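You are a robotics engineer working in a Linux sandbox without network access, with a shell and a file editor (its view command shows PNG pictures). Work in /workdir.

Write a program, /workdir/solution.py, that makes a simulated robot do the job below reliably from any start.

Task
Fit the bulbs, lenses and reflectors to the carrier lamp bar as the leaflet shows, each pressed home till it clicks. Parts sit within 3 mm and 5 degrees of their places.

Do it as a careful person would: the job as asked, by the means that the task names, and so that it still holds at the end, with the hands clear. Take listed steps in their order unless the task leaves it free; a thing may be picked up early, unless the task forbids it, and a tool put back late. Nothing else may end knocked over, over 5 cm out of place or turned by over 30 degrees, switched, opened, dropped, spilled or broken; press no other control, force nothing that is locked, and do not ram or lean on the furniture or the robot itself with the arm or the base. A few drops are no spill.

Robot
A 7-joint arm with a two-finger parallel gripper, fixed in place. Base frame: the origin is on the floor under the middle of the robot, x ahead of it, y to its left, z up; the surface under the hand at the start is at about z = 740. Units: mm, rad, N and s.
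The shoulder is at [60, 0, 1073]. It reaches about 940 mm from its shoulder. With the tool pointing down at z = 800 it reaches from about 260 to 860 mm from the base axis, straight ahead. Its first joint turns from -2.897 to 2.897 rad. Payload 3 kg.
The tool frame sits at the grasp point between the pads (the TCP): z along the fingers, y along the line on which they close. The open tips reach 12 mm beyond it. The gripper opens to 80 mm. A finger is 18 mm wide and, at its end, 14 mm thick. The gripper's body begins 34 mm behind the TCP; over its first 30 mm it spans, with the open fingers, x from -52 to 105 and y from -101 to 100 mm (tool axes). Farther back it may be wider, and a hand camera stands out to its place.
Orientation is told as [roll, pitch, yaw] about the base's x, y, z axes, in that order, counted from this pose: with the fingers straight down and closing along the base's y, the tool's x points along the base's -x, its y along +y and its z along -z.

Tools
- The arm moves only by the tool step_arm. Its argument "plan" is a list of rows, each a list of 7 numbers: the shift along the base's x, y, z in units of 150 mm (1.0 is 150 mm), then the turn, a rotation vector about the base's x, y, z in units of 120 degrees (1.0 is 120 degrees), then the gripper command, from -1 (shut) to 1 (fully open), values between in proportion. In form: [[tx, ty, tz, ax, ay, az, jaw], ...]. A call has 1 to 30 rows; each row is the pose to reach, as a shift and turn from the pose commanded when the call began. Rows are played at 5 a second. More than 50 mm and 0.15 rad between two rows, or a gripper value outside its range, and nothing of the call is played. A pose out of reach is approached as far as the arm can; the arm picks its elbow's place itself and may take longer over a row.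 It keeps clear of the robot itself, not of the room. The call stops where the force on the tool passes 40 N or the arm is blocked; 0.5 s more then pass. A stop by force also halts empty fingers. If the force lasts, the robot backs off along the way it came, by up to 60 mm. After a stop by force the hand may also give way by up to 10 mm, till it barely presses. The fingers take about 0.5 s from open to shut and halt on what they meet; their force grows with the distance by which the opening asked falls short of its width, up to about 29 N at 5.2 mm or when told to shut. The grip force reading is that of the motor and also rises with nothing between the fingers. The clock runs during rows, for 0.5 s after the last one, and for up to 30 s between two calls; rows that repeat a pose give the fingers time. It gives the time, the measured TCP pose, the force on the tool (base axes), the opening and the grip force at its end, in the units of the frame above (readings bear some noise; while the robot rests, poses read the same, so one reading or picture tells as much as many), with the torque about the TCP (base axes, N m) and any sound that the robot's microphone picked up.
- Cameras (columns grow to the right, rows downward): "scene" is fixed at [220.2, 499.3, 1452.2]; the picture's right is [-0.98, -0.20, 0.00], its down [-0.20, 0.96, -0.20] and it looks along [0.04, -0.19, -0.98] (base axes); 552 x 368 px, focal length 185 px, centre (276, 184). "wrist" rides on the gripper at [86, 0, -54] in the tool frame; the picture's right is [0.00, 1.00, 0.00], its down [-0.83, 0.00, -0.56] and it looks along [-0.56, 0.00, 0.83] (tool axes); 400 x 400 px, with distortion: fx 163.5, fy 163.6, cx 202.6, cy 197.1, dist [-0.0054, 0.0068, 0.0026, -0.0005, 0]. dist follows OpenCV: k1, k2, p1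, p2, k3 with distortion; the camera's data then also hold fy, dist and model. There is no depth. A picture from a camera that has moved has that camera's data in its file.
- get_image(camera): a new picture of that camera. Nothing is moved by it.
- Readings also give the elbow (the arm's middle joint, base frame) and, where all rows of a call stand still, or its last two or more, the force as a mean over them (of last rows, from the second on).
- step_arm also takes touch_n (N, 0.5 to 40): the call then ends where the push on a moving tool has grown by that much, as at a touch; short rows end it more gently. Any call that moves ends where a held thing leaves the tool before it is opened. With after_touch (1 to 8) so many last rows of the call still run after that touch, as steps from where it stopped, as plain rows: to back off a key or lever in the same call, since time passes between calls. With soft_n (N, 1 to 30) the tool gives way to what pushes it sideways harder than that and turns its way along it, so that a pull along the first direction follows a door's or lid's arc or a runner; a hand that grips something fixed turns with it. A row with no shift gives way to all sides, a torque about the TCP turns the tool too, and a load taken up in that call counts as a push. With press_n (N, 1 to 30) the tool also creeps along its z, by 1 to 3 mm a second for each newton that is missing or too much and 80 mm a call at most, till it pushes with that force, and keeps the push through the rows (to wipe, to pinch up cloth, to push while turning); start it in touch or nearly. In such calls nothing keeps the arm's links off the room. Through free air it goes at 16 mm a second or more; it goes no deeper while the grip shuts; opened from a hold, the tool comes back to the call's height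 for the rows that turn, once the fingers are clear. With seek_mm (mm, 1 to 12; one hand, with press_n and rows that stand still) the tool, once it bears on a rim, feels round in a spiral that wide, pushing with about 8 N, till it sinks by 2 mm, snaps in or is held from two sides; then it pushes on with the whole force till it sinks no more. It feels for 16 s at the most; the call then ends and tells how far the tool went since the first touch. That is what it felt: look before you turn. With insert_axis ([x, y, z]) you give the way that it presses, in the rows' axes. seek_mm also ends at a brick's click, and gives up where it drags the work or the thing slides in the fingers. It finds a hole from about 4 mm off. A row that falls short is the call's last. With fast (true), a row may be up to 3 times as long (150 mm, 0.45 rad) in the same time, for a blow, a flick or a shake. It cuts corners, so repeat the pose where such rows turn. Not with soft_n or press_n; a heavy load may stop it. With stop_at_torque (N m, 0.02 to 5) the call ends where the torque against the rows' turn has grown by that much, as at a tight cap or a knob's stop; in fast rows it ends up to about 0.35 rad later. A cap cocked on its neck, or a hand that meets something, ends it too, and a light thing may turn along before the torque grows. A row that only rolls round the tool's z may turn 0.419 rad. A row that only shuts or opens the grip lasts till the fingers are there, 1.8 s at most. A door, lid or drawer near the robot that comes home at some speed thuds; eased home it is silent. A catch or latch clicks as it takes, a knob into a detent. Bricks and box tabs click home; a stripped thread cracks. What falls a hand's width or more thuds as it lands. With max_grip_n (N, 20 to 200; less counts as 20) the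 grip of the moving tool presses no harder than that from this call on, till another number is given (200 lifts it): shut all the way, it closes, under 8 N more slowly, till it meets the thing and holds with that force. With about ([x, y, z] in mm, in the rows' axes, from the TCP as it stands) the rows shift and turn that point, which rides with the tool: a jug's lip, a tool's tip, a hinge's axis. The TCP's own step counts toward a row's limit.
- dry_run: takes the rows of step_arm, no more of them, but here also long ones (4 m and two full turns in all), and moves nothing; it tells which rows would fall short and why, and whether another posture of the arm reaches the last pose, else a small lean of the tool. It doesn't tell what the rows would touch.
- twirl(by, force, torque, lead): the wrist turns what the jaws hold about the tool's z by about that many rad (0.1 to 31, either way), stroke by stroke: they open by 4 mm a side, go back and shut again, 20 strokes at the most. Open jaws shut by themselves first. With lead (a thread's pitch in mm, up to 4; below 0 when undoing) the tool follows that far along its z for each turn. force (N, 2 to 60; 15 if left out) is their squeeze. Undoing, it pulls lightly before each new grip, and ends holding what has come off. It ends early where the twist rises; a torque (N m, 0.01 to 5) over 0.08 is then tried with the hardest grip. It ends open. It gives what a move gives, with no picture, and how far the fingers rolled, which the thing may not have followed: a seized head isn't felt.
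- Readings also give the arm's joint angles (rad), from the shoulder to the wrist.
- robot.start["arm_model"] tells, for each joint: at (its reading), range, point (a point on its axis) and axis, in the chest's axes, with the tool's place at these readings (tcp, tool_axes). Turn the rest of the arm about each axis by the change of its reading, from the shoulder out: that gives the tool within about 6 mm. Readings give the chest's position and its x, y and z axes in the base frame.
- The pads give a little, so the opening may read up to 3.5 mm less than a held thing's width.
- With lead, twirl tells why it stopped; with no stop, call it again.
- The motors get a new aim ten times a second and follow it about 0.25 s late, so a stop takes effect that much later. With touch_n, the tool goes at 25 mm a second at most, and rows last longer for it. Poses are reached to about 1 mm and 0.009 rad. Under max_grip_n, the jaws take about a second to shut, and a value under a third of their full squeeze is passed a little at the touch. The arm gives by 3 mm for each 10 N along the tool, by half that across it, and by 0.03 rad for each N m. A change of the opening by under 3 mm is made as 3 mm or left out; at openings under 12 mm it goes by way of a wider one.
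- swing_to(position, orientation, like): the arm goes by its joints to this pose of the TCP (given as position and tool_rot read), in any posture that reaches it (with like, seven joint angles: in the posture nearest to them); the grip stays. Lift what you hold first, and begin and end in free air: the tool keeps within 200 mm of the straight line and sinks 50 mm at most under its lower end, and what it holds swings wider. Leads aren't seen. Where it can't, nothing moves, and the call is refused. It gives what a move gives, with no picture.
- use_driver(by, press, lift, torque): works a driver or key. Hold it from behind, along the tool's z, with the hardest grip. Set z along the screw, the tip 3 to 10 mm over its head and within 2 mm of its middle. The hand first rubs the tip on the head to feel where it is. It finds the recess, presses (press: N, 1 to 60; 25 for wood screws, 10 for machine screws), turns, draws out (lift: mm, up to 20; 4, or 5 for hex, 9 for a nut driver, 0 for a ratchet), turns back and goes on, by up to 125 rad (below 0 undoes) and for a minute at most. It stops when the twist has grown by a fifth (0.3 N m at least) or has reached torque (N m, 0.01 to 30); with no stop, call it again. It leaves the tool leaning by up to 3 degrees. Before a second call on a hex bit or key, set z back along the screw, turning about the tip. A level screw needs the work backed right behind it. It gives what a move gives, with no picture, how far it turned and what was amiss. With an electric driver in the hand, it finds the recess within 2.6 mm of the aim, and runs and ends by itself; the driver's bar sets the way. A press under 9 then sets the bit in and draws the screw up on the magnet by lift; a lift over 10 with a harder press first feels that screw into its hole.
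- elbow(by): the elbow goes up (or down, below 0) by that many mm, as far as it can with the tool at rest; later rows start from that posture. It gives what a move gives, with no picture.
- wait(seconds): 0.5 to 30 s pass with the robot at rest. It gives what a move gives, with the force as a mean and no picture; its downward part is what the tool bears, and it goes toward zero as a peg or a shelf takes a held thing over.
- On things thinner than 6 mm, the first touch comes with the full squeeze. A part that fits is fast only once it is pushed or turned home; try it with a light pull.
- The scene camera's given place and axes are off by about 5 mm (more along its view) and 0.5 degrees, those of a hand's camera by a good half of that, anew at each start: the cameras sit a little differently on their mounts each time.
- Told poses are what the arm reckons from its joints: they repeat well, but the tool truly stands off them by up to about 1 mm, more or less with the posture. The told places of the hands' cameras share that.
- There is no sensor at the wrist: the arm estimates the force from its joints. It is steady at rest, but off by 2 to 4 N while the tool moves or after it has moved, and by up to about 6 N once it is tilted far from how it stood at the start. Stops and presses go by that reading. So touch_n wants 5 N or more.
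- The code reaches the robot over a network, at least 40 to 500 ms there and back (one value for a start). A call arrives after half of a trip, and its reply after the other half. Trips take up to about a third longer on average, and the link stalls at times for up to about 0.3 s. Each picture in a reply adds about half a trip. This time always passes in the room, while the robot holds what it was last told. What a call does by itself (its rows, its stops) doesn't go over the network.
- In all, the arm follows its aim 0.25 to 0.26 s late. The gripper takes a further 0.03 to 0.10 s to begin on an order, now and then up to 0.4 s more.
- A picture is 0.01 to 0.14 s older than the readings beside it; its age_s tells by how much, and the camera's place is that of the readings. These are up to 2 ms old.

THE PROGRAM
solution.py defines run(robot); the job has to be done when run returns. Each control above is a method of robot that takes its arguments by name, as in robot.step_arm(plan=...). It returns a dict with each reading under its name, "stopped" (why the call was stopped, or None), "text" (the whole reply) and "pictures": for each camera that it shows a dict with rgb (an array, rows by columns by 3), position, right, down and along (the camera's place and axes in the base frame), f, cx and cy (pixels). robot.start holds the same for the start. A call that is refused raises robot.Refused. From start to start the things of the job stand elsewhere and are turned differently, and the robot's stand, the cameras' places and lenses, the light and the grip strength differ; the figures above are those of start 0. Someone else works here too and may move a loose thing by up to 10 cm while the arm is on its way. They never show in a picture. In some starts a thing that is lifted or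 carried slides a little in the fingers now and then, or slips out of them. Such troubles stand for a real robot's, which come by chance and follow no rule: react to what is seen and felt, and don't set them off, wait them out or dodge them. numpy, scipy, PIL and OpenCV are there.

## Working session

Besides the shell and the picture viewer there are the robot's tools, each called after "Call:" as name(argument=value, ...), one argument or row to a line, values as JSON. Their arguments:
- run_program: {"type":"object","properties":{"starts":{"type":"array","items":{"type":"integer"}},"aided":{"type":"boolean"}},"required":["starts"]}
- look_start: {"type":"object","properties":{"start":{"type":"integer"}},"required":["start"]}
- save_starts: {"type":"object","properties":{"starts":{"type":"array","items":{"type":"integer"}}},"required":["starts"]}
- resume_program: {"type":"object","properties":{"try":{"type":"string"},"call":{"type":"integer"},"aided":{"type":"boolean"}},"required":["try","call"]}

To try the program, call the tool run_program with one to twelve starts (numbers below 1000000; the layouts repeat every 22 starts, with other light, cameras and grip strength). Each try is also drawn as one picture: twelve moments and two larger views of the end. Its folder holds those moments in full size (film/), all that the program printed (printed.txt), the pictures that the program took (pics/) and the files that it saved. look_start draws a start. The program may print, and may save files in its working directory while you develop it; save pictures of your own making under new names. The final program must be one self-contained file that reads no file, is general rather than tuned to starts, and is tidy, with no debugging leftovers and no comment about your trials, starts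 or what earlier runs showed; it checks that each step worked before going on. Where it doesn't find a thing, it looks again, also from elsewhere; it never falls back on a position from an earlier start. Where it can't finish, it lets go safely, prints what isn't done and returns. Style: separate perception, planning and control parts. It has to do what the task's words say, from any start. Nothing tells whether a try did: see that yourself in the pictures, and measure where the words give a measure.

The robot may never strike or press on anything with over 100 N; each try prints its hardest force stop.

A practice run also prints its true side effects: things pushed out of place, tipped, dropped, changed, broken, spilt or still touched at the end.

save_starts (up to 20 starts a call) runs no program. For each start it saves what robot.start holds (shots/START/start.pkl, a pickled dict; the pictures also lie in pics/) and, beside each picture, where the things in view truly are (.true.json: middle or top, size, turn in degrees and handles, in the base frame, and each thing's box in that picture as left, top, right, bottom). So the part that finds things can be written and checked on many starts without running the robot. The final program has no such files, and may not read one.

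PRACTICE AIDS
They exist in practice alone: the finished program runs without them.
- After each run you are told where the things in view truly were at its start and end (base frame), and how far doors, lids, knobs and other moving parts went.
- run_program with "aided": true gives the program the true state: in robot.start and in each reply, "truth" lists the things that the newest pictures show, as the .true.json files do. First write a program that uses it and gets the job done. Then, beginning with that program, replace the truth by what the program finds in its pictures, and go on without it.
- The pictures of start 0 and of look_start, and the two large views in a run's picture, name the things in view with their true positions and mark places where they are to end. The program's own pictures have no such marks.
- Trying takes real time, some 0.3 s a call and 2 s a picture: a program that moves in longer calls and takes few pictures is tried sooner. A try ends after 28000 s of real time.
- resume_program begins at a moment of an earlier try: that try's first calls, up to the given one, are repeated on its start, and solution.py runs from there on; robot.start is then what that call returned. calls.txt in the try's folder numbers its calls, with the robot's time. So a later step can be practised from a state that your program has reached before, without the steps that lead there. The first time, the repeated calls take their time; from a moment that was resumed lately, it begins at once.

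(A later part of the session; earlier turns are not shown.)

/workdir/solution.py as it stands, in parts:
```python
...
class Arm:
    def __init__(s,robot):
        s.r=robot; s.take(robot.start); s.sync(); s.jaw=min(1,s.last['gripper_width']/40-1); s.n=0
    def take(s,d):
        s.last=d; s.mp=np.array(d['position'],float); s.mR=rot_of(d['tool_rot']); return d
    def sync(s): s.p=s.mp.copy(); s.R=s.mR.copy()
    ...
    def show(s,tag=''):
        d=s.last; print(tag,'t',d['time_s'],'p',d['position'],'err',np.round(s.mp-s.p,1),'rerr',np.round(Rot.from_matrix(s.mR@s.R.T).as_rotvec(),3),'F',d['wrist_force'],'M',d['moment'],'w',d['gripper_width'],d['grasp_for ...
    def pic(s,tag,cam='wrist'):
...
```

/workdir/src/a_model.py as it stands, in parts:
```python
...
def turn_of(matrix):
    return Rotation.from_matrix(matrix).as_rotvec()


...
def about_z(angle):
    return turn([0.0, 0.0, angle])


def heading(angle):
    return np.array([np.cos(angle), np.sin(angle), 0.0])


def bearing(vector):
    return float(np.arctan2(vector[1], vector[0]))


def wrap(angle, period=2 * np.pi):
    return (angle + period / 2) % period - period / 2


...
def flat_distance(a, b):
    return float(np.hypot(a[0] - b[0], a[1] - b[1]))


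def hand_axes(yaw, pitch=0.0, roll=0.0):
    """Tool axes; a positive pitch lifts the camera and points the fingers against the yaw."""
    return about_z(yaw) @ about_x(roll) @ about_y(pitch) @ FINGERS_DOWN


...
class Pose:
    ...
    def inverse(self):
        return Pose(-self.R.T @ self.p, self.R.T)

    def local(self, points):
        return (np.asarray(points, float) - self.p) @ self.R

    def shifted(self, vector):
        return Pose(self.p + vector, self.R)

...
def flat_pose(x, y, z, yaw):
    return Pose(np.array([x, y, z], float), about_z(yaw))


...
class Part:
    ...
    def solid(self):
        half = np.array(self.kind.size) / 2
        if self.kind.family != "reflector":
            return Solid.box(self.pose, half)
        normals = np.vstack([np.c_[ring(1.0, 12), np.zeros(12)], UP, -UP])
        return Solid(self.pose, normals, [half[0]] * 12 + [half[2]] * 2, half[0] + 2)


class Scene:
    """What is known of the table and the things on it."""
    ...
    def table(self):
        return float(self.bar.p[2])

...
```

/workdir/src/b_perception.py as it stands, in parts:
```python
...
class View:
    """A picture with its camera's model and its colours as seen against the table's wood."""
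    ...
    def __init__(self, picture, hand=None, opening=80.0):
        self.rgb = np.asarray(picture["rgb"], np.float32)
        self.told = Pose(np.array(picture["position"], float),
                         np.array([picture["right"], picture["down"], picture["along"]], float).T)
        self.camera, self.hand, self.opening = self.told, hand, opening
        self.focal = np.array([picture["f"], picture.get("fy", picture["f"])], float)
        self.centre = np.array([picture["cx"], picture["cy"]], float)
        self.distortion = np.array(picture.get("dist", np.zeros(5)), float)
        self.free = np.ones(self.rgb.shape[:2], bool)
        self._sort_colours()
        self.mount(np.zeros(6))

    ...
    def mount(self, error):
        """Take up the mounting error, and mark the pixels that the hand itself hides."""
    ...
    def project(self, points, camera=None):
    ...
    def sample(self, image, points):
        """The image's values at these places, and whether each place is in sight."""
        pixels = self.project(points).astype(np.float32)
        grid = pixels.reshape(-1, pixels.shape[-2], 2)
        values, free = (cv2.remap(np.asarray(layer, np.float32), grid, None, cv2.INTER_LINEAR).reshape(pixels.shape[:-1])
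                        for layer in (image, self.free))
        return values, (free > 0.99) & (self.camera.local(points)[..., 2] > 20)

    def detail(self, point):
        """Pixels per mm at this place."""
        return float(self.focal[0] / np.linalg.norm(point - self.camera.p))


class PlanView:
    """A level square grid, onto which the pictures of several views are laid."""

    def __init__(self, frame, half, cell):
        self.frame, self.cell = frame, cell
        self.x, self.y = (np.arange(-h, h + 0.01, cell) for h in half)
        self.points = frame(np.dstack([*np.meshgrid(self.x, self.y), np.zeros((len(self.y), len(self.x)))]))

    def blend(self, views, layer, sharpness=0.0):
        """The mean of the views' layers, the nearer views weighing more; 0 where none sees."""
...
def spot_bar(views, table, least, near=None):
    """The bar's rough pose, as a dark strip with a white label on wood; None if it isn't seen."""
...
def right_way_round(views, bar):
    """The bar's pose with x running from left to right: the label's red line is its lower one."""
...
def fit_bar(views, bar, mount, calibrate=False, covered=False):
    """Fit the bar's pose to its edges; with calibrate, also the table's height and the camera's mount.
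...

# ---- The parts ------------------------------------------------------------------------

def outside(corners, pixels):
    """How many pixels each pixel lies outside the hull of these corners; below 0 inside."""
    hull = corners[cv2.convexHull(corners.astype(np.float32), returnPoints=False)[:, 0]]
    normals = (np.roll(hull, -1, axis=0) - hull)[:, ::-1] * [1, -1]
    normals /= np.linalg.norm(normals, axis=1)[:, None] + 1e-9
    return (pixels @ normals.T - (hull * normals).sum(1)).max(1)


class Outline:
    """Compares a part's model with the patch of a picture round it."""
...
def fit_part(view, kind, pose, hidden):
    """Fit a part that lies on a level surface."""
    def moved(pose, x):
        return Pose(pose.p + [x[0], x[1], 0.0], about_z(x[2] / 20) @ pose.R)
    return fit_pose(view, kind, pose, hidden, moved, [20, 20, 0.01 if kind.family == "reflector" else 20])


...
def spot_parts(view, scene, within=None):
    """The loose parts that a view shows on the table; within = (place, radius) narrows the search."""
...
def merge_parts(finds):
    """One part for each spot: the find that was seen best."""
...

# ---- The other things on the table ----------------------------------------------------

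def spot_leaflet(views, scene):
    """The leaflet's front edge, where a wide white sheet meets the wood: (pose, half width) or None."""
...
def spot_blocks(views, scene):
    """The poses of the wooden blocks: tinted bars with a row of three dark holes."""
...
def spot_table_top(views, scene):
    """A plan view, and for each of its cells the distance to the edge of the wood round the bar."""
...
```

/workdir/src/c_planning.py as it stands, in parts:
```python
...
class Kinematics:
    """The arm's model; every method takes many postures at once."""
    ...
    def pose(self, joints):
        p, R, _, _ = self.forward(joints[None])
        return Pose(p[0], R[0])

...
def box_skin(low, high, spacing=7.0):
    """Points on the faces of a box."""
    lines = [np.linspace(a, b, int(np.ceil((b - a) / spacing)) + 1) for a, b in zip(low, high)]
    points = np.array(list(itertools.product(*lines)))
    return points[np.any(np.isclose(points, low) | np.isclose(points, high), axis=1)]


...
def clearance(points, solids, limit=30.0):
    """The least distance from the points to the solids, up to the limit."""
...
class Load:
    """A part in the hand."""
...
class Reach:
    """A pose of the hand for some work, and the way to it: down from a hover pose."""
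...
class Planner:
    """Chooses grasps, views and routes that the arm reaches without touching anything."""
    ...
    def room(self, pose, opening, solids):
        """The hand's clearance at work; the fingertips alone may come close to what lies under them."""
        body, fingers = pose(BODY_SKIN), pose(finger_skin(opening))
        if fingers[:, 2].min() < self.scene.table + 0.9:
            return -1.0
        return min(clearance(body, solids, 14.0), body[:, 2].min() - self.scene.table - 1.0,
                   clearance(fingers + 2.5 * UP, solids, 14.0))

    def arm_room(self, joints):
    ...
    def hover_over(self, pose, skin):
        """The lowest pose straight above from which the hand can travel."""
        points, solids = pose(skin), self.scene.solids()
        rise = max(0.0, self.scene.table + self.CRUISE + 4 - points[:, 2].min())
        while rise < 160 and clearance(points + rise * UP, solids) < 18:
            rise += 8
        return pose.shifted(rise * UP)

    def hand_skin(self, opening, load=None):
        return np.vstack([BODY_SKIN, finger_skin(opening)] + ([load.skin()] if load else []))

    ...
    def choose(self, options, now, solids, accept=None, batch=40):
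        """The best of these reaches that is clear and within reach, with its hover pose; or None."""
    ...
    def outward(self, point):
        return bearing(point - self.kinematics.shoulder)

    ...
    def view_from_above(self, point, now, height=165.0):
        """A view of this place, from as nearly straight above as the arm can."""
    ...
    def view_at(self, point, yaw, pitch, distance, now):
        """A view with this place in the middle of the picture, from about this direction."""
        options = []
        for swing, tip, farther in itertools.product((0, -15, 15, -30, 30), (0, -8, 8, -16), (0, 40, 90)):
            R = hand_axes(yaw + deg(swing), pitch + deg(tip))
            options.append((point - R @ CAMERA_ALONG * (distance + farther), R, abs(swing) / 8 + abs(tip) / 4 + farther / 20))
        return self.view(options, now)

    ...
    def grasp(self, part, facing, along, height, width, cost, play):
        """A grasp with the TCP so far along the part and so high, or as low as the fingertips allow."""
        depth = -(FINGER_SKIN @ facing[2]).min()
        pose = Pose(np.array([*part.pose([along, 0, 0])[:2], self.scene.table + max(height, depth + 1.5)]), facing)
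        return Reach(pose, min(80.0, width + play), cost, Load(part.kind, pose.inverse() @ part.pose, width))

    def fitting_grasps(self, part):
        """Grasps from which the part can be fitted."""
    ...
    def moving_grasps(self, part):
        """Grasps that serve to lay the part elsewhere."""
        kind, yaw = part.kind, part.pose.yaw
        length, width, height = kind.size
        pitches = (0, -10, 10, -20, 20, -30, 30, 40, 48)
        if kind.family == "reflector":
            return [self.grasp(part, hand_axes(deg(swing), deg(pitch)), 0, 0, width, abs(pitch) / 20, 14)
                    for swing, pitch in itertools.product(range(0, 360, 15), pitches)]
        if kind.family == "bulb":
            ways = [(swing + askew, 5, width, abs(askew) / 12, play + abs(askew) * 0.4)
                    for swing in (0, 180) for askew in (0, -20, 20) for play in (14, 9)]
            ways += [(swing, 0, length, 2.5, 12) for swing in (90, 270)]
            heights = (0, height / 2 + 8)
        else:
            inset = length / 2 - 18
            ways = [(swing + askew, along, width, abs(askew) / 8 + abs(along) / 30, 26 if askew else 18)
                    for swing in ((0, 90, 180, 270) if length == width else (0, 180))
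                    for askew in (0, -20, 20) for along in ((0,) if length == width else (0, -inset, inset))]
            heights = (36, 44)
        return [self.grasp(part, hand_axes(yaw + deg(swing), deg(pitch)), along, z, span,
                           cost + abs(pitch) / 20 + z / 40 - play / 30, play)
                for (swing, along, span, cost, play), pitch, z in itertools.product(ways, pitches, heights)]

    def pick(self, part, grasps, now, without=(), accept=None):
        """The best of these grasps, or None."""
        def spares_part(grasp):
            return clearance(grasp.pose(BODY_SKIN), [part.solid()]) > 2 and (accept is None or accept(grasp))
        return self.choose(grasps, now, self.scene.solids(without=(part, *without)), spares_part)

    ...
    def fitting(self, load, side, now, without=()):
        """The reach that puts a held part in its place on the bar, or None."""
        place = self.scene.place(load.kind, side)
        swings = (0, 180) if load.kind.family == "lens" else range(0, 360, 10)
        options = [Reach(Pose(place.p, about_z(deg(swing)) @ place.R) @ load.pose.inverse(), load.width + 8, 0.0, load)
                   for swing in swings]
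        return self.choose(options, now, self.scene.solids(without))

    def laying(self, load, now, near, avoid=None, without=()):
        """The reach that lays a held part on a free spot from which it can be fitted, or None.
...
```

```bash
cd /workdir && python - <<'E'
s=open('src/c_planning.py').read()
s=s.replace('''        if fingers[:, 2].min() < self.scene.table + 0.9:
            return -1.0
        return min(clearance(body, solids, 14.0), body[:, 2].min() - self.scene.table - 1.0,
                   clearance(fingers + 2.5 * UP, solids, 14.0))
''','''        if fingers[:, 2].min() < self.scene.table + 0.9 or body[:, 2].min() < self.scene.table + 4:
            return -1.0
        return min(clearance(body, solids, 14.0), clearance(fingers + 2.5 * UP, solids, 14.0))
''')
s=s.replace('''        return Reach(pose, min(80.0, width + play), cost, Load(part.kind, pose.inverse() @ part.pose, width))
''','''        # The closing pads turn the part square to them.
        squared = about_z(wrap(bearing(facing[:, 1]) - part.pose.yaw, np.pi / 2)) @ part.pose.R
        held = Pose(part.pose([along, 0, 0]) - along * squared[:, 0], squared)
        return Reach(pose, min(80.0, width + play), cost, Load(part.kind, pose.inverse() @ held, width))
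''')
s=s.replace("ways += [(swing, 0, length, 2.5, 12) for swing in (90, 270)]","ways += [(swing, 0, length, 4.0, play) for swing in (90, 270) for play in (12, 8)]")
s+='''
    def dragging(self, part, now):
        """The reach that sets the shut fingertips on a far lens, and the shift that brings it nearer; or None."""
        solids, out = self.scene.solids(without=(part,)), self.outward(part.pose.p)
        half = np.array(part.kind.size) / 2
        skin = part.pose(box_skin(-half, half, 10.0))

        def free_run(direction):
            blocked = (run for run in range(10, 130, 10) if clearance(skin + run * direction, solids) < 4)
            return next(blocked, 130) - 10

        shifts = [free_run(way) * way for way in (-heading(out + deg(swing)) for swing in range(-60, 61, 15))]
        shift = min(shifts, key=lambda shift: flat_distance(part.pose.p + shift, self.kinematics.shoulder))
        options = []
        for swing, pitch, beyond in itertools.product(range(0, 360, 15), (-45, -35, -25, 25, 35, 45), (10, 0, -10)):
            facing = hand_axes(out + deg(swing), deg(pitch))
            tip = facing @ [np.copysign(FINGER_HALF_WIDTH, -pitch), 0, FINGER_TIP]
            spot = part.pose.p + half[2] * UP + beyond * heading(out)
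            if all(self.room(Pose(spot - tip + t * shift, facing), 0.0, solids) >= self.GAP for t in (0.5, 1.0)):
                options.append(Reach(Pose(spot - tip, facing), 0.0, abs(pitch) / 30 - beyond / 10))
        reach = self.choose(options, now, solids) if np.linalg.norm(shift) >= 20 else None
        return reach and (reach, shift)
'''
open('src/c_planning.py','w').write(s)
s=open('src/b_perception.py').read()
s=s.replace('''# ---- The other things on the table''','''def update_parts(view, scene, within=None):
    """Bring the list of loose parts up to date with a view; gives the parts that it shows."""
    shown = []
    for find in spot_parts(view, scene, within):
        same = [part for part in scene.loose if part.kind.colour == find.kind.colour and part not in shown
                and flat_distance(part.pose.p, find.pose.p) < min(part.kind.size[1], find.kind.size[1])]
        if same:
            part = same[0]
            if find.quality > SURE and (find.detail > 0.9 * part.detail or part.quality < SURE):
                part.kind, part.pose, part.quality, part.detail = find.kind, find.pose, find.quality, find.detail
            shown.append(part)
        elif find.quality > SURE:
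            scene.loose.append(find)
            shown.append(find)
    scene.loose = [part for part in scene.loose if part in shown or not is_gone(view, scene, part)]
    return shown


def colour_share(view, part, hidden):
    """How much of a part's outline shows its colour, and how much of it is in sight."""
    outline = Outline(view, part.kind, part.pose, hidden, 3)
    shell = outside(view.project(part.pose(part.kind.shell)), outline.pixels) < 0
    return (float((shell * outline.weight * outline.colour).sum() / ((shell * outline.weight).sum() + 1e-9)),
            float((shell * outline.seen).sum() / (shell.sum() + 1e-9)))


def is_gone(view, scene, part):
    """Whether a view shows clearly that the part is no longer where it was."""
    if view.detail(part.pose.p) < 0.4 or not view.sample(view.grey, part.pose.p[None])[1][0]:
        return False
    sight = np.linspace(part.pose.p, view.camera.p, 60)
    if any(solid.distance(sight).min() < 4 for solid in scene.solids(without=(part,))):
        return False
    share, seen = colour_share(view, part, ~view.free)
    return seen > 0.9 and share < 0.25


def ribs_across(view, part):
    """The pose of a square lens, turned so that its ribs run across it as they do on the bar."""
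    x, y = np.meshgrid(*[np.arange(-20, 20.1, 0.5)] * 2)
    top, _ = view.sample(np.log(view.rgb[..., :2].sum(2) + 8), part.pose(np.dstack([x, y, 0 * x + part.kind.size[2] / 2])))
    waves = np.exp(2j * np.pi * x[0][:, None] / np.arange(4.5, 8.5, 0.1)) * np.hanning(len(x))[:, None]
    along, across = (abs(np.gradient(np.median(top, axis=axis)) @ waves).max() for axis in (0, 1))
    return part.pose if along > across else Pose(part.pose.p, about_z(np.pi / 2) @ part.pose.R)


# ---- The other things on the table''')
s=s.replace('''# ---- The parts ------------------------------------------------------------------------
''','''# ---- The parts ------------------------------------------------------------------------

SURE = 0.68     # a find of this quality is taken for a part

''')
open('src/b_perception.py','w').write(s)
E
cat > src/d_control.py <<'E'


# ======================================================================================
# Control
# ======================================================================================

class Trouble(Exception):
    """A move did not go as planned."""


class Arm:
    """The robot's calls and its latest readings."""

    def __init__(self, robot):
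        self.robot = robot
        self.opening = 80.0     # as asked
        self.clicks = 0
        self._read(robot.start)

    def _read(self, reply):
        facing = Rotation.from_euler("xyz", reply["tool_rot"]).as_matrix() @ FINGERS_DOWN
        self.pose = Pose(np.array(reply["position"], float), facing)
        self.joints = np.array(reply["joint angles"], float)
        self.force = np.array(reply["wrist_force"], float)
        self.width = float(reply["gripper_width"])
        self.stopped = reply.get("stopped")
        self.clicks += any(sound in str(reply.get("heard", "")) for sound in ("snap", "click"))
        return reply

    def shift(self, vector, rotation=np.zeros(3), step=30.0, rest=0, **options):
        """Move along a straight line, with rest rows at its end."""
        count = max(1, int(np.ceil(max(np.linalg.norm(vector) / step, np.linalg.norm(rotation) / 0.12))))
        stride = np.r_[np.asarray(vector) / 150, np.asarray(rotation) / deg(120)] / count
        jaw = float(np.clip(self.opening / 40 - 1, -1, 1))
        while count > 0:
            rows = [[*(k * stride).tolist(), jaw] for k in range(1, min(count, 30 - rest) + 1)]
            count -= len(rows)
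            self._read(self.robot.step_arm(plan=rows + rows[-1:] * (rest if count == 0 else 0), **options))
            if self.stopped:
                return

    def line(self, goal, **options):
        """Go straight to a pose; as the move is reckoned from the readings, it also trims a remaining error."""
        self.shift(goal.p - self.pose.p, turn_of(goal.R @ self.pose.R.T), **options)

    def swing(self, pose, posture):
        """Go by the joints; False if the robot refuses."""
        angles = Rotation.from_matrix(pose.R @ FINGERS_DOWN).as_euler("xyz")
        try:
            self._read(self.robot.swing_to(position=pose.p.tolist(), orientation=angles.tolist(), like=posture.tolist()))
        except self.robot.Refused:
            return False
        return True

    def jaws(self, opening):
        if opening != self.opening:
            self.opening = opening
            self.shift(np.zeros(3), rest=1)

    def picture(self):
        self._read(self.robot.wait(seconds=0.5))
        reply = self._read(self.robot.get_image(camera="wrist"))
        return View(reply["pictures"]["wrist"], self.pose, self.width)


class Hand:
    """Guarded moves and skills; each checks its outcome and raises Trouble if that is wrong."""

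    FIRM = 33.0     # the hardest push on a part, N
    GIVE = 0.25     # how far the arm gives, mm per N

    def __init__(self, arm, planner):
        self.arm, self.planner, self.scene = arm, planner, planner.scene
        self.load = None

    # ---- Moving about ----

    def holds(self):
        return self.load is not None and -4.5 < self.arm.width - self.load.width < 2.5

    def check_load(self):
        if self.load is not None and not self.holds():
            name, self.load = self.load.kind.name, None
            raise Trouble(f"the {name} is not between the fingers")

    def travel(self, reach):
        """Swing to the hover pose of a reach."""
        arm, kinematics = self.arm, self.planner.kinematics
        route = self.planner.route(arm.joints, reach.posture, max(arm.width, arm.opening), self.load)
        if route is None:
            raise Trouble("no free way for the arm")
        for posture in route:
            if not arm.swing(kinematics.pose(posture), posture):
                for between in np.linspace(arm.joints, posture, 5)[1:]:
                    if not arm.swing(kinematics.pose(between), between):
                        arm.line(kinematics.pose(between))
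                    if arm.stopped:
                        break
            self.check_load()
            if arm.stopped or np.linalg.norm(arm.pose.p - kinematics.pose(posture).p) > 15:
                raise Trouble("the arm was held up on its way")

    def lower(self, goal, step=5.0, touch=7.0):
        """Go down to a pose until something is touched; gives the height that is left."""
        idle = self.arm.force
        for _ in range(3):
            self.arm.line(goal, step=step, touch_n=touch)
            self.check_load()
            if not self.arm.stopped or np.linalg.norm(self.arm.force - idle) > 0.6 * touch:
                break
        return float(self.arm.pose.p[2] - goal.p[2])

    def lower_freely(self, goal):
        """Go down to a pose that should be clear, and settle there."""
        if self.lower(goal) > 2.5 or np.linalg.norm(self.arm.pose.p - goal.p) > 6:
            raise Trouble("the hand met something on its way down")
        self.arm.line(goal, rest=1)

    def rise(self):
        """Go straight up until the hand is free to travel."""
        skin = self.planner.hand_skin(self.arm.width, self.load)
        rise = self.planner.hover_over(self.arm.pose, skin).p - self.arm.pose.p
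        if rise[2] > 2:
            self.arm.shift(rise + 2 * UP, step=14.0)
        self.check_load()

    def look(self, reach):
        self.travel(reach)
        self.arm.jaws(80.0)
        return self.arm.picture().mount(self.scene.mount)

    # ---- Taking and laying down ----

    def take(self, part, grasp):
        """Grip a part and lift it. It is looked at once more from just above, as it may have been moved."""
        arm = self.arm
        self.travel(grasp)
        arm.jaws(grasp.opening)
        view = arm.picture().mount(self.scene.mount)
        seen = fit_part(view, part.kind, part.pose, ~view.free)
        if seen.quality < 0.6 or flat_distance(seen.pose.p, part.pose.p) > 6 or abs(wrap(seen.pose.yaw - part.pose.yaw)) > deg(20):
            part.quality = 0.0
            raise Trouble(f"the {part.kind.name} is not where it was")
        goal = grasp.pose
        if part.kind.family == "bulb" and seen.quality > SURE:
            goal = goal.shifted(seen.pose.p - part.pose.p)
        self.lower_freely(goal.shifted(3 * UP))
        self.lower(goal, step=1.5, touch=5.0)
        arm.jaws(0.0)
        held = grasp.load.pose.shifted((goal.p - arm.pose.p) @ arm.pose.R * [1, 0, 1])
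        self.load = replace(grasp.load, pose=held)
        part.quality = 0.0
        self.check_load()
        self.scene.loose.remove(part)
        self.rise()

    def let_go(self, play):
        """Open the fingers by this much and go up."""
        self.arm.jaws(min(80.0, self.arm.width + play))
        self.load = None
        self.rise()

    def lay(self, reach):
        """Lay the held part on the table."""
        self.travel(reach)
        self.lower(reach.pose.shifted(5 * UP))
        self.lower(reach.pose, step=1.5, touch=5.0)
        self.scene.loose.append(Part(self.load.kind, reach.pose @ self.load.pose))
        self.let_go(13.0)

    def drag(self, part, reach, shift):
        """Press lightly on a lens and draw it over the table."""
        arm = self.arm
        self.travel(reach)
        arm.jaws(0.0)
        arm.line(reach.pose.shifted(10 * UP), step=5.0, touch_n=7.0)
        idle = arm.force
        part.quality = 0.0
        if not 3 < self.lower(reach.pose.shifted(-8 * UP), step=1.0, touch=5.0) < 13:
            raise Trouble(f"the top of the {part.kind.name} was not felt")
        arm.shift((arm.force[2] - idle[2] - 7.0) * self.GIVE * UP)
        arm.shift(shift, step=5.0, touch_n=20.0)
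        part.pose = part.pose.shifted(shift)
        self.rise()

    # ---- Fitting ----

    def push(self, idle):
        """Push down, harder step by step and giving way sideways, until it clicks or the push is firm."""
        arm, clicks = self.arm, self.arm.clicks
        for _ in range(14):
            load = arm.force - idle
            if arm.clicks > clicks or load[2] > self.FIRM - 2:
                break
            sideways = np.clip(0.1 * load * [1, 1, 0], -1, 1)
            arm.shift(sideways - min(2.0, (self.FIRM - load[2]) * self.GIVE) * UP, rest=1)

    def ease_off(self, idle):
        self.arm.shift((self.arm.force - idle) * [0.12, 0.12, self.GIVE], rest=1)

    def insert(self, seat):
        """Set the held part on its place and push it home; gives (clicked, height left over the seat)."""
        arm, clicks = self.arm, self.arm.clicks
        self.lower_freely(seat.shifted(13 * UP))
        idle = arm.force
        self.lower(seat.shifted(-1.5 * UP), step=1.5, touch=5.0)
        for width in (4.0, 8.0):
            if arm.clicks == clicks and arm.pose.p[2] - seat.p[2] > 3.2:
                arm.shift(np.zeros(3), rest=2, press_n=14.0, seek_mm=width, insert_axis=[0.0, 0.0, -1.0])
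                self.check_load()
        if arm.clicks == clicks and arm.pose.p[2] - seat.p[2] <= 3.2:
            self.push(idle)
        left = float(arm.pose.p[2] - seat.p[2])
        self.ease_off(idle)
        return arm.clicks > clicks, left
E
cat > src/e_job.py <<'E'


# ======================================================================================
# The job
# ======================================================================================

def step_name(kind, side):
    return f"{'left' if side < 0 else 'right'} {kind.name}"


class Job:
    ATTEMPTS = 12   # rounds of looking and handling for each part

    def __init__(self, robot):
        self.start = robot.start
        self.arm, self.kinematics = Arm(robot), Kinematics(robot.start)
        self.scene = self.planner = self.hand = None

    # ---- Getting to know the table ----

    def find_bar(self):
        """The bar's rough pose, from the first pictures or else from a look round."""
        arm, pictures = self.arm, self.start["pictures"]
        views = [View(pictures["scene"]), View(pictures["wrist"], arm.pose, arm.width)]
        bar = spot_bar(views, TABLE_GUESS, 0.3)
        home = bearing(arm.pose.p - self.kinematics.shoulder)
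        for swing in (0, 40, 80, -40, -80):
            if bar is not None:
                break
            azimuth = home + deg(swing)
            place = np.array([*(self.kinematics.shoulder + 450 * heading(azimuth))[:2], TABLE_GUESS + 340])
            arm.swing(Pose(place, hand_axes(azimuth)), np.r_[azimuth, 0, 0, 2.2, 0, 1, 0])
            views.append(arm.picture())
            bar = spot_bar(views, TABLE_GUESS, 0.3)
        if bar is None:
            raise Trouble("the lamp bar is nowhere in sight")
        return bar

    def facing_frame(self):
        """The bar's frame with y pointing away from the robot."""
        bar = self.scene.bar
        return bar if bar.R[:, 1] @ (bar.p - self.kinematics.shoulder) > 0 else Pose(bar.p, bar.R @ about_z(np.pi))

    def overviews(self):
        """Pictures from high over the near side of the table."""
        frame, shoulder, views = self.facing_frame(), self.kinematics.shoulder * [1, 1, 0], []
        for x in sorted((-360, -120, 120, 360), key=lambda x: x * np.sign(frame.local(self.arm.pose.p)[0]), reverse=True):
            out = frame([x, -110, 0]) * [1, 1, 0] - shoulder
            options = []
            for radius, pitch in itertools.product((1.0, 0.92, 0.84), (4, 12)):
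                R = hand_axes(frame.yaw + np.pi / 2 - x / 1440, deg(pitch))
                place = shoulder + out * radius * min(1, 640 / np.linalg.norm(out)) + (self.scene.table + 290) * UP
                options.append((place + R @ CAMERA_AT, R, 30 * (1 - radius) + pitch / 4))
            reach = self.planner.view(options, self.arm.joints)
            if reach is not None:
                views.append(self.hand.look(reach))
        return views

    def bar_views(self):
        """Near pictures of the bar from very different sides, which also show how the camera sits on the hand."""
        frame, views = self.facing_frame(), []
        sense = np.sign(frame.local(self.arm.pose.p)[0]) or 1.0
        for x, swing, pitch, distance in ((200, 0, -28, 230), (120, -80, 5, 190), (0, 0, 30, 190),
                                          (-120, 80, 5, 190), (-200, 0, -28, 230)):
            reach = self.planner.view_at(frame([sense * x, 0, BAR_TOP]), frame.yaw + deg(90 + sense * swing),
                                         deg(pitch), distance, self.arm.joints)
            if reach is not None:
                views.append(self.hand.look(reach))
        return views

    def survey(self):
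        """Find the bar, the leaflet, the blocks and the parts, and calibrate the hand's camera."""
        self.scene = scene = Scene(self.find_bar())
        self.planner = Planner(self.kinematics, scene)
        self.hand = Hand(self.arm, self.planner)
        scene.leaflet = self.facing_frame() @ flat_pose(0, 110, 0, 0), 450.0    # all that it may take up
        views = self.overviews()
        bar = spot_bar(views, scene.table, 0.35, scene.bar)
        if bar is None:
            raise Trouble("the lamp bar is not where it seemed to be")
        scene.bar, scene.mount, _ = fit_bar(views, right_way_round(views, bar), scene.mount, calibrate=True)
        scene.leaflet = spot_leaflet(views, scene) or scene.leaflet
        near = self.bar_views()
        scene.bar, scene.mount, agreeing = fit_bar(views + near, scene.bar, scene.mount, calibrate=True)
        if agreeing < 600:
            raise Trouble("the lamp bar could not be measured")
        views = [view.mount(scene.mount) for view in views + near]
        scene.leaflet = spot_leaflet(views, scene) or scene.leaflet
        scene.top = spot_table_top(views, scene)
        scene.blocks = spot_blocks(views, scene)
        scene.loose = merge_parts([part for view in views for part in spot_parts(view, scene)])
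        for part in [part for part in scene.loose if part.quality < SURE]:
            self.inspect(part)

    def look_down_on(self, point, height=165.0):
        reach = self.planner.view_from_above(point, self.arm.joints, height)
        if reach is None:
            raise Trouble("a place on the table can't be looked at")
        return self.hand.look(reach)

    def inspect(self, part):
        """Measure a part from just above; False if it isn't there."""
        if part not in self.scene.loose:
            return False
        view = self.look_down_on(part.pose.p)
        part.quality = 0.0
        update_parts(view, self.scene)
        if part.quality < SURE:
            self.scene.loose = [other for other in self.scene.loose if other is not part]
            return False
        if part.kind is AMBER_LENS:
            part.pose = ribs_across(view, part)
        return True

    def search(self, kind, near):
        """Look over the table, beginning near this place, until a loose part of this kind shows."""
        spots = [self.scene.bar([x, y, 0]) for x in range(-450, 451, 180) for y in (-150, 150)]
        for spot in [near] + sorted(spots, key=lambda spot: flat_distance(spot, near)):
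            reach = self.planner.view_from_above(spot, self.arm.joints, 240.0)
            if reach is not None:
                update_parts(self.hand.look(reach), self.scene)
            if any(part.kind is kind for part in self.scene.loose):
                return
        raise Trouble(f"no loose {kind.name} is in sight")

    # ---- Handling one part ----

    def choose_part(self, kind, side):
        """The loose part for this place, leaving the one that lies nearer to the other end."""
        if not any(part.kind is kind for part in self.scene.loose):
            self.search(kind, self.arm.pose.p)
        parts = [part for part in self.scene.loose if part.kind is kind]
        return max(parts, key=lambda part: side * self.scene.bar.local(part.pose.p)[0])

    def move_part(self, part, avoid=None):
        """Lay a part where it is easy to take, or out of the way of the place avoid; False if it can't be gripped."""
        planner = self.planner
        grasp = planner.pick(part, planner.moving_grasps(part), self.arm.joints,
                             accept=lambda grasp: planner.laying(grasp.load, grasp.posture, part.pose.p, avoid, (part,)))
        if grasp is None:
            return False
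        self.hand.take(part, grasp)
        self.lay_down(avoid)
        return True

    def lay_down(self, avoid=None):
        reach = self.planner.laying(self.hand.load, self.arm.joints, self.arm.pose.p, avoid)
        if reach is None:
            raise Trouble("no free spot on the table")
        self.hand.lay(reach)

    def clear_away(self, point, helps, keep):
        """Move the loose part near this place without which helps() holds; False if there is none."""
        near = [part for part in self.scene.loose if part is not keep and flat_distance(part.pose.p, point) < 200]
        near.sort(key=lambda part: flat_distance(part.pose.p, point))
        groups = [(part,) for part in near] + list(itertools.combinations(near, 2))
        for part in (part for group in groups if helps(group) for part in group):
            if not self.inspect(part) or self.move_part(part, avoid=point):
                return True
        return False

    def make_ready(self, part, side):
        """Do one thing that brings a part nearer to being fitted, when it can't be as it lies."""
        planner, place = self.planner, self.scene.place(part.kind, side)
        loads = [grasp.load for grasp in planner.fitting_grasps(part)[:1]]

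        def fits(without):
            return any(planner.fitting(load, side, self.arm.joints, (part, *without)) for load in loads)

        def grips(without):
            return planner.pick(part, planner.moving_grasps(part), self.arm.joints, without)

        if not fits(()):
            done = self.clear_away(place.p, fits, part)
        else:
            done = self.move_part(part) or self.clear_away(part.pose.p, grips, part)
            drag = not done and part.kind.family == "lens" and planner.dragging(part, self.arm.joints)
            if drag:
                self.hand.drag(part, *drag)
                done = True
        if not done:
            raise Trouble(f"the hand has no room at the {part.kind.name} or its place")

    def try_to_fit(self, kind, side):
        """One round: look at a part, then fit it or make it ready for that."""
        planner, hand = self.planner, self.hand
        part = self.choose_part(kind, side)
        if not self.inspect(part) or part.kind is not kind:
            return
        grasp = planner.pick(part, planner.fitting_grasps(part), self.arm.joints,
                             accept=lambda grasp: planner.fitting(grasp.load, side, grasp.posture, (part,)))
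        if grasp is None:
            self.make_ready(part, side)
            return
        hand.take(part, grasp)
        reach = planner.fitting(hand.load, side, self.arm.joints)
        if reach is None:
            raise Trouble(f"the place of the {kind.name} is out of reach")
        hand.travel(reach)
        clicked, left = hand.insert(reach.pose)
        if not clicked:
            raise Trouble(f"the {kind.name} stopped {left:.1f} mm over its seat without a click")
        self.scene.fitted.append((kind, side))
        hand.let_go(9.0)

    def recover(self):
        """Get the hand free and empty."""
        hand = self.hand
        if not hand.holds():
            hand.load = None
            self.arm.jaws(max(self.arm.opening, min(80.0, self.arm.width + 10)))
        hand.rise()
        if hand.load is not None:
            self.lay_down()

    def fit(self, kind, side):
        troubled = False
        for _ in range(self.ATTEMPTS):
            try:
                if troubled:
                    self.recover()
                troubled = False
                self.try_to_fit(kind, side)
            except Trouble as trouble:
                print(f"{step_name(kind, side)}: {trouble}")
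                troubled = True
            if (kind, side) in self.scene.fitted:
                return
        raise Trouble(f"the {step_name(kind, side)} could not be fitted")

    def work(self):
        self.survey()
        for kind, side in STEPS:
            self.fit(kind, side)


def run(robot):
    job = Job(robot)
    try:
        job.work()
    except Trouble as trouble:
        print(f"Stopped: {trouble}.")
    open_steps = [step_name(*step) for step in STEPS if job.scene is None or step not in job.scene.fitted]
    print("Not done: " + ", ".join(open_steps) if open_steps else "All parts are fitted and clicked home.")
E
cat > src/z_dev.py <<'E'


# ---- dev only ----
import pickle, time, traceback
_LOG = open('log.txt', 'w', buffering=1)
def _l(*a): print(*a, file=_LOG)
_r = lambda v, n=1: np.round(np.asarray(v, float), n).tolist()
_STD = {'stopped','text','time_s','position','tool_rot','wrist_force','moment','gripper_width','grasp_force','joint angles','elbow',"joints allow a turn about the tool's z of",'chest position','chest axes','truth','pictures','mean force','stops so far'}
class _Spy:
    def __init__(s, robot): s.r = robot; s.start = robot.start; s.Refused = robot.Refused; s.n = 0; s.job = None; s.t = 0; s.truth = None
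    def __getattr__(s, name):
        def call(**kw):
            s.n += 1
            try: d = getattr(s.r, name)(**kw)
            except s.r.Refused as e: _l('  #%d' % s.n, name, 'REFUSED', str(e)[:200]); raise
            s.t = d['time_s']; ex = {k: v for k, v in d.items() if k not in _STD}
            if name == 'get_image':
                c = dict(d['pictures'][kw['camera']]); c['p'] = np.array(d['position']); c['R'] = Rotation.from_euler('xyz', d['tool_rot']).as_matrix() @ FINGERS_DOWN
                c['truth'] = s.truth = d.get('truth'); c['width'] = d['gripper_width']; j = s.job; c['joints'] = d['joint angles']
                if j and j.scene:
                    sc = j.scene; f = lambda p: (p.p, p.R)
                    c['scene'] = dict(bar=f(sc.bar), mount=sc.mount, leaflet=sc.leaflet and (f(sc.leaflet[0]), sc.leaflet[1]), blocks=[f(b) for b in sc.blocks], loose=[(p.kind.name, f(p.pose), p.quality, p.detail) for p in sc.loose], fitted=[(k.name, x) for k, x in sc.fitted], load=j.hand and j.hand.load and (j.hand.load.kind.name, f(j.hand.load.pose), j.hand.load.width))
                pickle.dump(c, open('p_%04d.pkl' % s.n, 'wb')); _l('  #%d pic' % s.n)
            elif name != 'wait':
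                o = {k: v for k, v in kw.items() if k not in ('plan', 'position', 'orientation', 'like')}
                w = 'by %s' % _r(np.array(kw['plan'][-1][:3]) * 150) if 'plan' in kw else 'dq %.2f' % abs(np.array(d['joint angles']) - kw.get('like', 0)).max()
                _l('  #%d %.0fs' % (s.n, s.t), name[:5], w, o or '', 'p', d['position'], 'F', d['wrist_force'], 'w', d['gripper_width'], 'q', _r(d['joint angles']), (d['stopped'] or '')[:70], ex or '')
            return d
        return call
def _wrap(cls, name, after=None):
    f = getattr(cls, name)
    def g(self, *a, **k):
        _l('>', name, *[(x.kind.name, _r(x.pose.p), round(np.degrees(x.pose.yaw)), 'q%.2f' % x.quality) if isinstance(x, Part) else x.name if isinstance(x, Kind) else ('cost %.1f' % x.cost, _r(x.pose.p), 'z', _r(x.pose.R[:, 2], 2), x.opening) if isinstance(x, Reach) else _r(x.p) if isinstance(x, Pose) else x if isinstance(x, (int, float)) else '' for x in a])
        try: r = f(self, *a, **k)
        except Trouble as e: _l('! TROUBLE in', name, e, 'call', SPY.n); raise
        if after: after(self, r, *a)
        return r
    setattr(cls, name, g)
def _true(kind, p):
    T = [t for t in SPY.truth or [] if kind.name in t['name']]
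    return min(T, key=lambda t: np.linalg.norm(t['centre'] - p)) if T else None
def _insp(job, ok, part):
    t = _true(part.kind, part.pose.p)
    _l('= inspect', ok, part.kind.name, _r(part.pose.p), 'q%.2f' % part.quality, t and ('err', _r(part.pose.p - t['centre']), round(np.degrees(wrap(part.pose.yaw - deg(t['yaw']), np.pi))), t['tilt']))
def _held(tag):
    def f(hand, *a):
        if AIDED and hand.load:
            hand.arm.picture(); p = hand.arm.pose @ hand.load.pose; t = _true(hand.load.kind, p.p)
            _l('= held', tag, hand.load.kind.name, t and (_r((t['centre'] - p.p) @ hand.arm.pose.R), 'world', _r(t['centre'] - p.p), 'tilt', t['tilt']))
    return f
def _surv(job, r):
    sc = job.scene; _l('= survey bar', _r(sc.bar.p), _r(np.degrees(sc.bar.yaw)), 'mount', _r(sc.mount[:3]), 'leaflet', _r(sc.leaflet[0].p, 0), round(sc.leaflet[1]), 'blocks', len(sc.blocks), [(p.kind.name, round(p.quality, 2)) for p in sc.loose])
for _n in ('move_part', 'make_ready', 'search', 'recover', 'fit', 'clear_away'): _wrap(Job, _n)
_wrap(Job, 'inspect', _insp); _wrap(Job, 'survey', _surv)
_wrap(Hand, 'take', _held('lifted')); _wrap(Hand, 'travel', _held('moved')); _wrap(Hand, 'lay'); _wrap(Hand, 'drag')
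_wrap(Hand, 'insert', lambda h, r, *a: _l('= insert', h.load and h.load.kind.name, r, 'off', _r(h.arm.pose.p - a[0].p)))
_init = Job.__init__
def _ji(self, robot): _init(self, robot); robot.job = self
Job.__init__ = _ji
_run = run
def run(robot):
    global SPY, AIDED
    SPY = _Spy(robot); AIDED = robot.start.get('truth') is not None; t = time.process_time()
    try: globals().get('experiment', _run)(SPY)
    except Exception: _l(traceback.format_exc()); print(traceback.format_exc()[-600:])
    print('calls', SPY.n, 'sim %.0f' % SPY.t, 'cpu %.0f' % (time.process_time() - t))
E
cat > build.sh <<'E'
#!/bin/bash
# build.sh [final | extra files]
cd /workdir
if [ "$1" = final ]; then cat src/[a-e]_*.py > solution.py; else cat src/[a-e]_*.py src/z_dev.py "$@" > solution.py; fi
python -m py_compile solution.py && wc -l solution.py
E
chmod +x build.sh; ./build.sh
```

```text
1679 solution.py
```

Call:
run_program(
  starts=[2,13],
  aided=true,
)

```text
start 2: the program ran to its end; ended at 5 s after 3 calls; force stops 0; side effects: none; picture: runs/012_start2/film.png
truly, at the start (base frame, mm): carrier lamp bar middle [382.0, 533.0, 759.0], turned -48.0 degrees; small bulb middle [253.0, 299.0, 747.0], turned -25.0 degrees; large bulb middle [161.0, 561.0, 749.0], turned 150.0 degrees; amber bulb middle [349.0, 374.0, 749.0], turned -125.0 degrees; small bulb middle [197.0, 334.0, 747.0], turned -31.0 degrees; large bulb middle [575.0, 144.0, 749.0], turned -8.0 degrees; amber bulb middle [323.0, 450.0, 749.0], turned 45.0 degrees; round reflector middle [75.0, 433.0, 746.0], turned 4.0 degrees; red lens middle [-23.0, 614.0, 765.0], turned 56.0 degrees; amber lens middle [28.0, 713.0, 765.0], turned 69.0 degrees; round reflector middle [551.0, 0.0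, 746.0], turned -24.0 degrees; red lens middle [529.0, 228.0, 765.0], turned 128.0 degrees; amber lens middle [657.0, 218.0, 765.0], turned -132.0 degrees; bulb block middle [356.0, 285.0, 747.0], turned -45.0 degrees; bulb block middle [214.0, 426.0, 747.0], turned -45.0 degrees
truly, at the end (base frame, mm): carrier lamp bar middle [382.0, 533.0, 759.0], turned -48.0 degrees; small bulb middle [253.0, 299.0, 747.0], turned -25.0 degrees; large bulb middle [161.0, 561.0, 749.0], turned 150.0 degrees; amber bulb middle [349.0, 374.0, 749.0], turned -125.0 degrees; small bulb middle [197.0, 334.0, 747.0], turned -31.0 degrees; large bulb middle [575.0, 144.0, 749.0], turned -8.0 degrees; amber bulb middle [323.0, 450.0, 749.0], turned 45.0 degrees; round reflector middle [75.0, 433.0, 746.0], turned 4.0 degrees; red lens middle [-23.0, 614.0, 765.0], turned 56.0 degrees; amber lens middle [28.0, 713.0, 765.0], turned 69.0 degrees; round reflector middle [551.0, 0.0, 746.0], turned -24.0 degrees; red lens middle [529.0, 228.0, 765.0], turned 128.0 degrees; amber lens middle [657.0, 218.0, 765.0], turned -132.0 degrees; bulb block middle [356.0, 285.0, 747.0], turned -45.0 degrees
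    views = self.overviews()
  File "solution.py", line 1425, in overviews
    views.append(self.hand.look(reach))
                 ~~~~~~~~~~~~~~^^^^^^^
  File "solution.py", line 1284, in look
    return self.arm.picture().mount(self.scene.mount)
           ~~~~~~~~~~~~~~~~^^
  File "solution.py", line 1216, in picture
    reply = self._read(self.robot.get_image(camera="wrist"))
                       ~~~~~~~~~~~~~~~~~~~~^^^^^^^^^^^^^^^^
  File "solution.py", line 1629, in call
    s.t = d['time_s']; ex = {k: v for k, v in d.items() if k not in _STD}
          ~^^^^^^^^^^
KeyError: 'time_s'

calls 3 sim 5 cpu 1

start 13: the program ran to its end; ended at 5 s after 3 calls; force stops 0; side effects: none; picture: runs/012_start13/film.png
truly, at the start (base frame, mm): carrier lamp bar middle [447.0, 448.0, 759.0], turned -45.0 degrees; small bulb middle [304.0, 487.0, 747.0], turned -143.0 degrees; large bulb middle [387.0, 215.0, 749.0], turned -40.0 degrees; amber bulb middle [250.0, 360.0, 749.0], turned -82.0 degrees; small bulb middle [534.0, 74.0, 747.0], turned -54.0 degrees; large bulb middle [549.0, 208.0, 749.0], turned -85.0 degrees; amber bulb middle [347.0, 248.0, 749.0], turned 113.0 degrees; round reflector middle [161.0, 523.0, 746.0], turned 140.0 degrees; red lens middle [148.0, 764.0, 765.0], turned 173.0 degrees; amber lens middle [365.0, 773.0, 765.0], turned 71.0 degrees; round reflector middle [659.0, 368.0, 746.0], turned -123.0 degrees; red lens middle [903.0, 297.0, 765.0], turned -70.0 degrees; amber lens middle [802.0, 233.0, 765.0], turned 146.0 degrees; bulb block middle [285.0, 426.0, 747.0], turned -45.0 degrees; bulb block middle [426.0, 285.0, 747.0], turned -45.0 degrees
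truly, at the end (base frame, mm): carrier lamp bar middle [447.0, 448.0, 759.0], turned -45.0 degrees; small bulb middle [304.0, 487.0, 747.0], turned -143.0 degrees; amber bulb middle [250.0, 360.0, 749.0], turned -82.0 degrees; amber bulb middle [347.0, 248.0, 749.0], turned 113.0 degrees; round reflector middle [161.0, 523.0, 746.0], turned 140.0 degrees; red lens middle [148.0, 764.0, 765.0], turned 173.0 degrees; amber lens middle [365.0, 773.0, 765.0], turned 71.0 degrees; round reflector middle [659.0, 368.0, 746.0], turned -123.0 degrees; red lens middle [903.0, 297.0, 765.0], turned -70.0 degrees; amber lens middle [802.0, 233.0, 765.0], turned 146.0 degrees; bulb block middle [285.0, 426.0, 747.0], turned -45.0 degrees
    views = self.overviews()
  File "solution.py", line 1425, in overviews
    views.append(self.hand.look(reach))
                 ~~~~~~~~~~~~~~^^^^^^^
  File "solution.py", line 1284, in look
    return self.arm.picture().mount(self.scene.mount)
           ~~~~~~~~~~~~~~~~^^
  File "solution.py", line 1216, in picture
    reply = self._read(self.robot.get_image(camera="wrist"))
                       ~~~~~~~~~~~~~~~~~~~~^^^^^^^^^^^^^^^^
  File "solution.py", line 1629, in call
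    s.t = d['time_s']; ex = {k: v for k, v in d.items() if k not in _STD}
          ~^^^^^^^^^^
KeyError: 'time_s'

calls 3 sim 5 cpu 1
```

```bash
cd /workdir && python - <<'E'
s=open('src/d_control.py').read()
s=s.replace('''        reply = self._read(self.robot.get_image(camera="wrist"))
        return View(reply["pictures"]["wrist"], self.pose, self.width)''','''        return View(self.robot.get_image(camera="wrist")["pictures"]["wrist"], self.pose, self.width)''')
open('src/d_control.py','w').write(s)
s=open('src/z_dev.py').read()
s=s.replace("            s.t = d['time_s']; ex","            if name == 'get_image': d = {**s.last, **d}\n            s.last = d; s.t = d['time_s']; ex")
open('src/z_dev.py','w').write(s)
E
./build.sh
```

```text
1679 solution.py
```

Call:
run_program(
  starts=[2,13],
  aided=true,
)

```text
start 2: the program ran to its end; ended at 821 s after 515 calls; force stops 1, the hardest at 46 N; side effects: none; picture: runs/013_start2/film.png
truly, at the start (base frame, mm): carrier lamp bar middle [382.0, 533.0, 759.0], turned -48.0 degrees; small bulb middle [253.0, 299.0, 747.0], turned -25.0 degrees; large bulb middle [161.0, 561.0, 749.0], turned 150.0 degrees; amber bulb middle [349.0, 374.0, 749.0], turned -125.0 degrees; small bulb middle [197.0, 334.0, 747.0], turned -31.0 degrees; large bulb middle [575.0, 144.0, 749.0], turned -8.0 degrees; amber bulb middle [323.0, 450.0, 749.0], turned 45.0 degrees; round reflector middle [75.0, 433.0, 746.0], turned 4.0 degrees; red lens middle [-23.0, 614.0, 765.0], turned 56.0 degrees; amber lens middle [28.0, 713.0, 765.0], turned 69.0 degrees; round reflector middle [551.0, 0.0, 746.0], turned -24.0 degrees; red lens middle [529.0, 228.0, 765.0], turned 128.0 degrees; amber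 lens middle [657.0, 218.0, 765.0], turned -132.0 degrees; bulb block middle [356.0, 285.0, 747.0], turned -45.0 degrees; bulb block middle [214.0, 426.0, 747.0], turned -45.0 degrees
truly, at the end (base frame, mm): carrier lamp bar middle [382.0, 532.0, 759.0], turned -48.0 degrees; round reflector middle [318.0, 604.0, 770.0], turned -35.0 degrees; red lens middle [498.0, 402.0, 789.0], turned -48.0 degrees; amber lens middle [212.0, 723.0, 789.0], turned 131.0 degrees; round reflector middle [446.0, 461.0, 770.0], turned 108.0 degrees; red lens middle [266.0, 662.0, 789.0], turned -48.0 degrees; leaflet middle [587.0, 630.0, 873.0], turned -52.0 degrees; bulb block middle [356.0, 285.0, 747.0], turned -45.0 degrees; bulb block middle [214.0, 426.0, 747.0], turned -45.0 degrees
All parts are fitted and clicked home.
calls 515 sim 821 cpu 38

start 13: the program ran to its end; ended at 732 s after 510 calls; force stops 0; side effects: none; picture: runs/013_start13/film.png
truly, at the start (base frame, mm): carrier lamp bar middle [447.0, 448.0, 759.0], turned -45.0 degrees; small bulb middle [304.0, 487.0, 747.0], turned -143.0 degrees; large bulb middle [387.0, 215.0, 749.0], turned -40.0 degrees; amber bulb middle [250.0, 360.0, 749.0], turned -82.0 degrees; small bulb middle [534.0, 74.0, 747.0], turned -54.0 degrees; large bulb middle [549.0, 208.0, 749.0], turned -85.0 degrees; amber bulb middle [347.0, 248.0, 749.0], turned 113.0 degrees; round reflector middle [161.0, 523.0, 746.0], turned 140.0 degrees; red lens middle [148.0, 764.0, 765.0], turned 173.0 degrees; amber lens middle [365.0, 773.0, 765.0], turned 71.0 degrees; round reflector middle [659.0, 368.0, 746.0], turned -123.0 degrees; red lens middle [903.0, 297.0, 765.0], turned -70.0 degrees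; amber lens middle [802.0, 233.0, 765.0], turned 146.0 degrees; bulb block middle [285.0, 426.0, 747.0], turned -45.0 degrees; bulb block middle [426.0, 285.0, 747.0], turned -45.0 degrees
truly, at the end (base frame, mm): carrier lamp bar middle [448.0, 447.0, 759.0], turned -45.0 degrees; round reflector middle [380.0, 515.0, 770.0], turned -161.0 degrees; red lens middle [325.0, 571.0, 789.0], turned 135.0 degrees; amber lens middle [268.0, 628.0, 789.0], turned 136.0 degrees; round reflector middle [515.0, 379.0, 770.0], turned -57.0 degrees; red lens middle [570.0, 324.0, 789.0], turned -46.0 degrees; amber lens middle [627.0, 267.0, 789.0], turned 135.0 degrees; bulb block middle [426.0, 285.0, 747.0], turned -45.0 degrees; bulb block middle [285.0, 426.0, 747.0], turned -45.0 degrees; leaflet middle [653.0, 627.0, 873.0], turned -55.0 degrees
All parts are fitted and clicked home.
calls 510 sim 732 cpu 38
```

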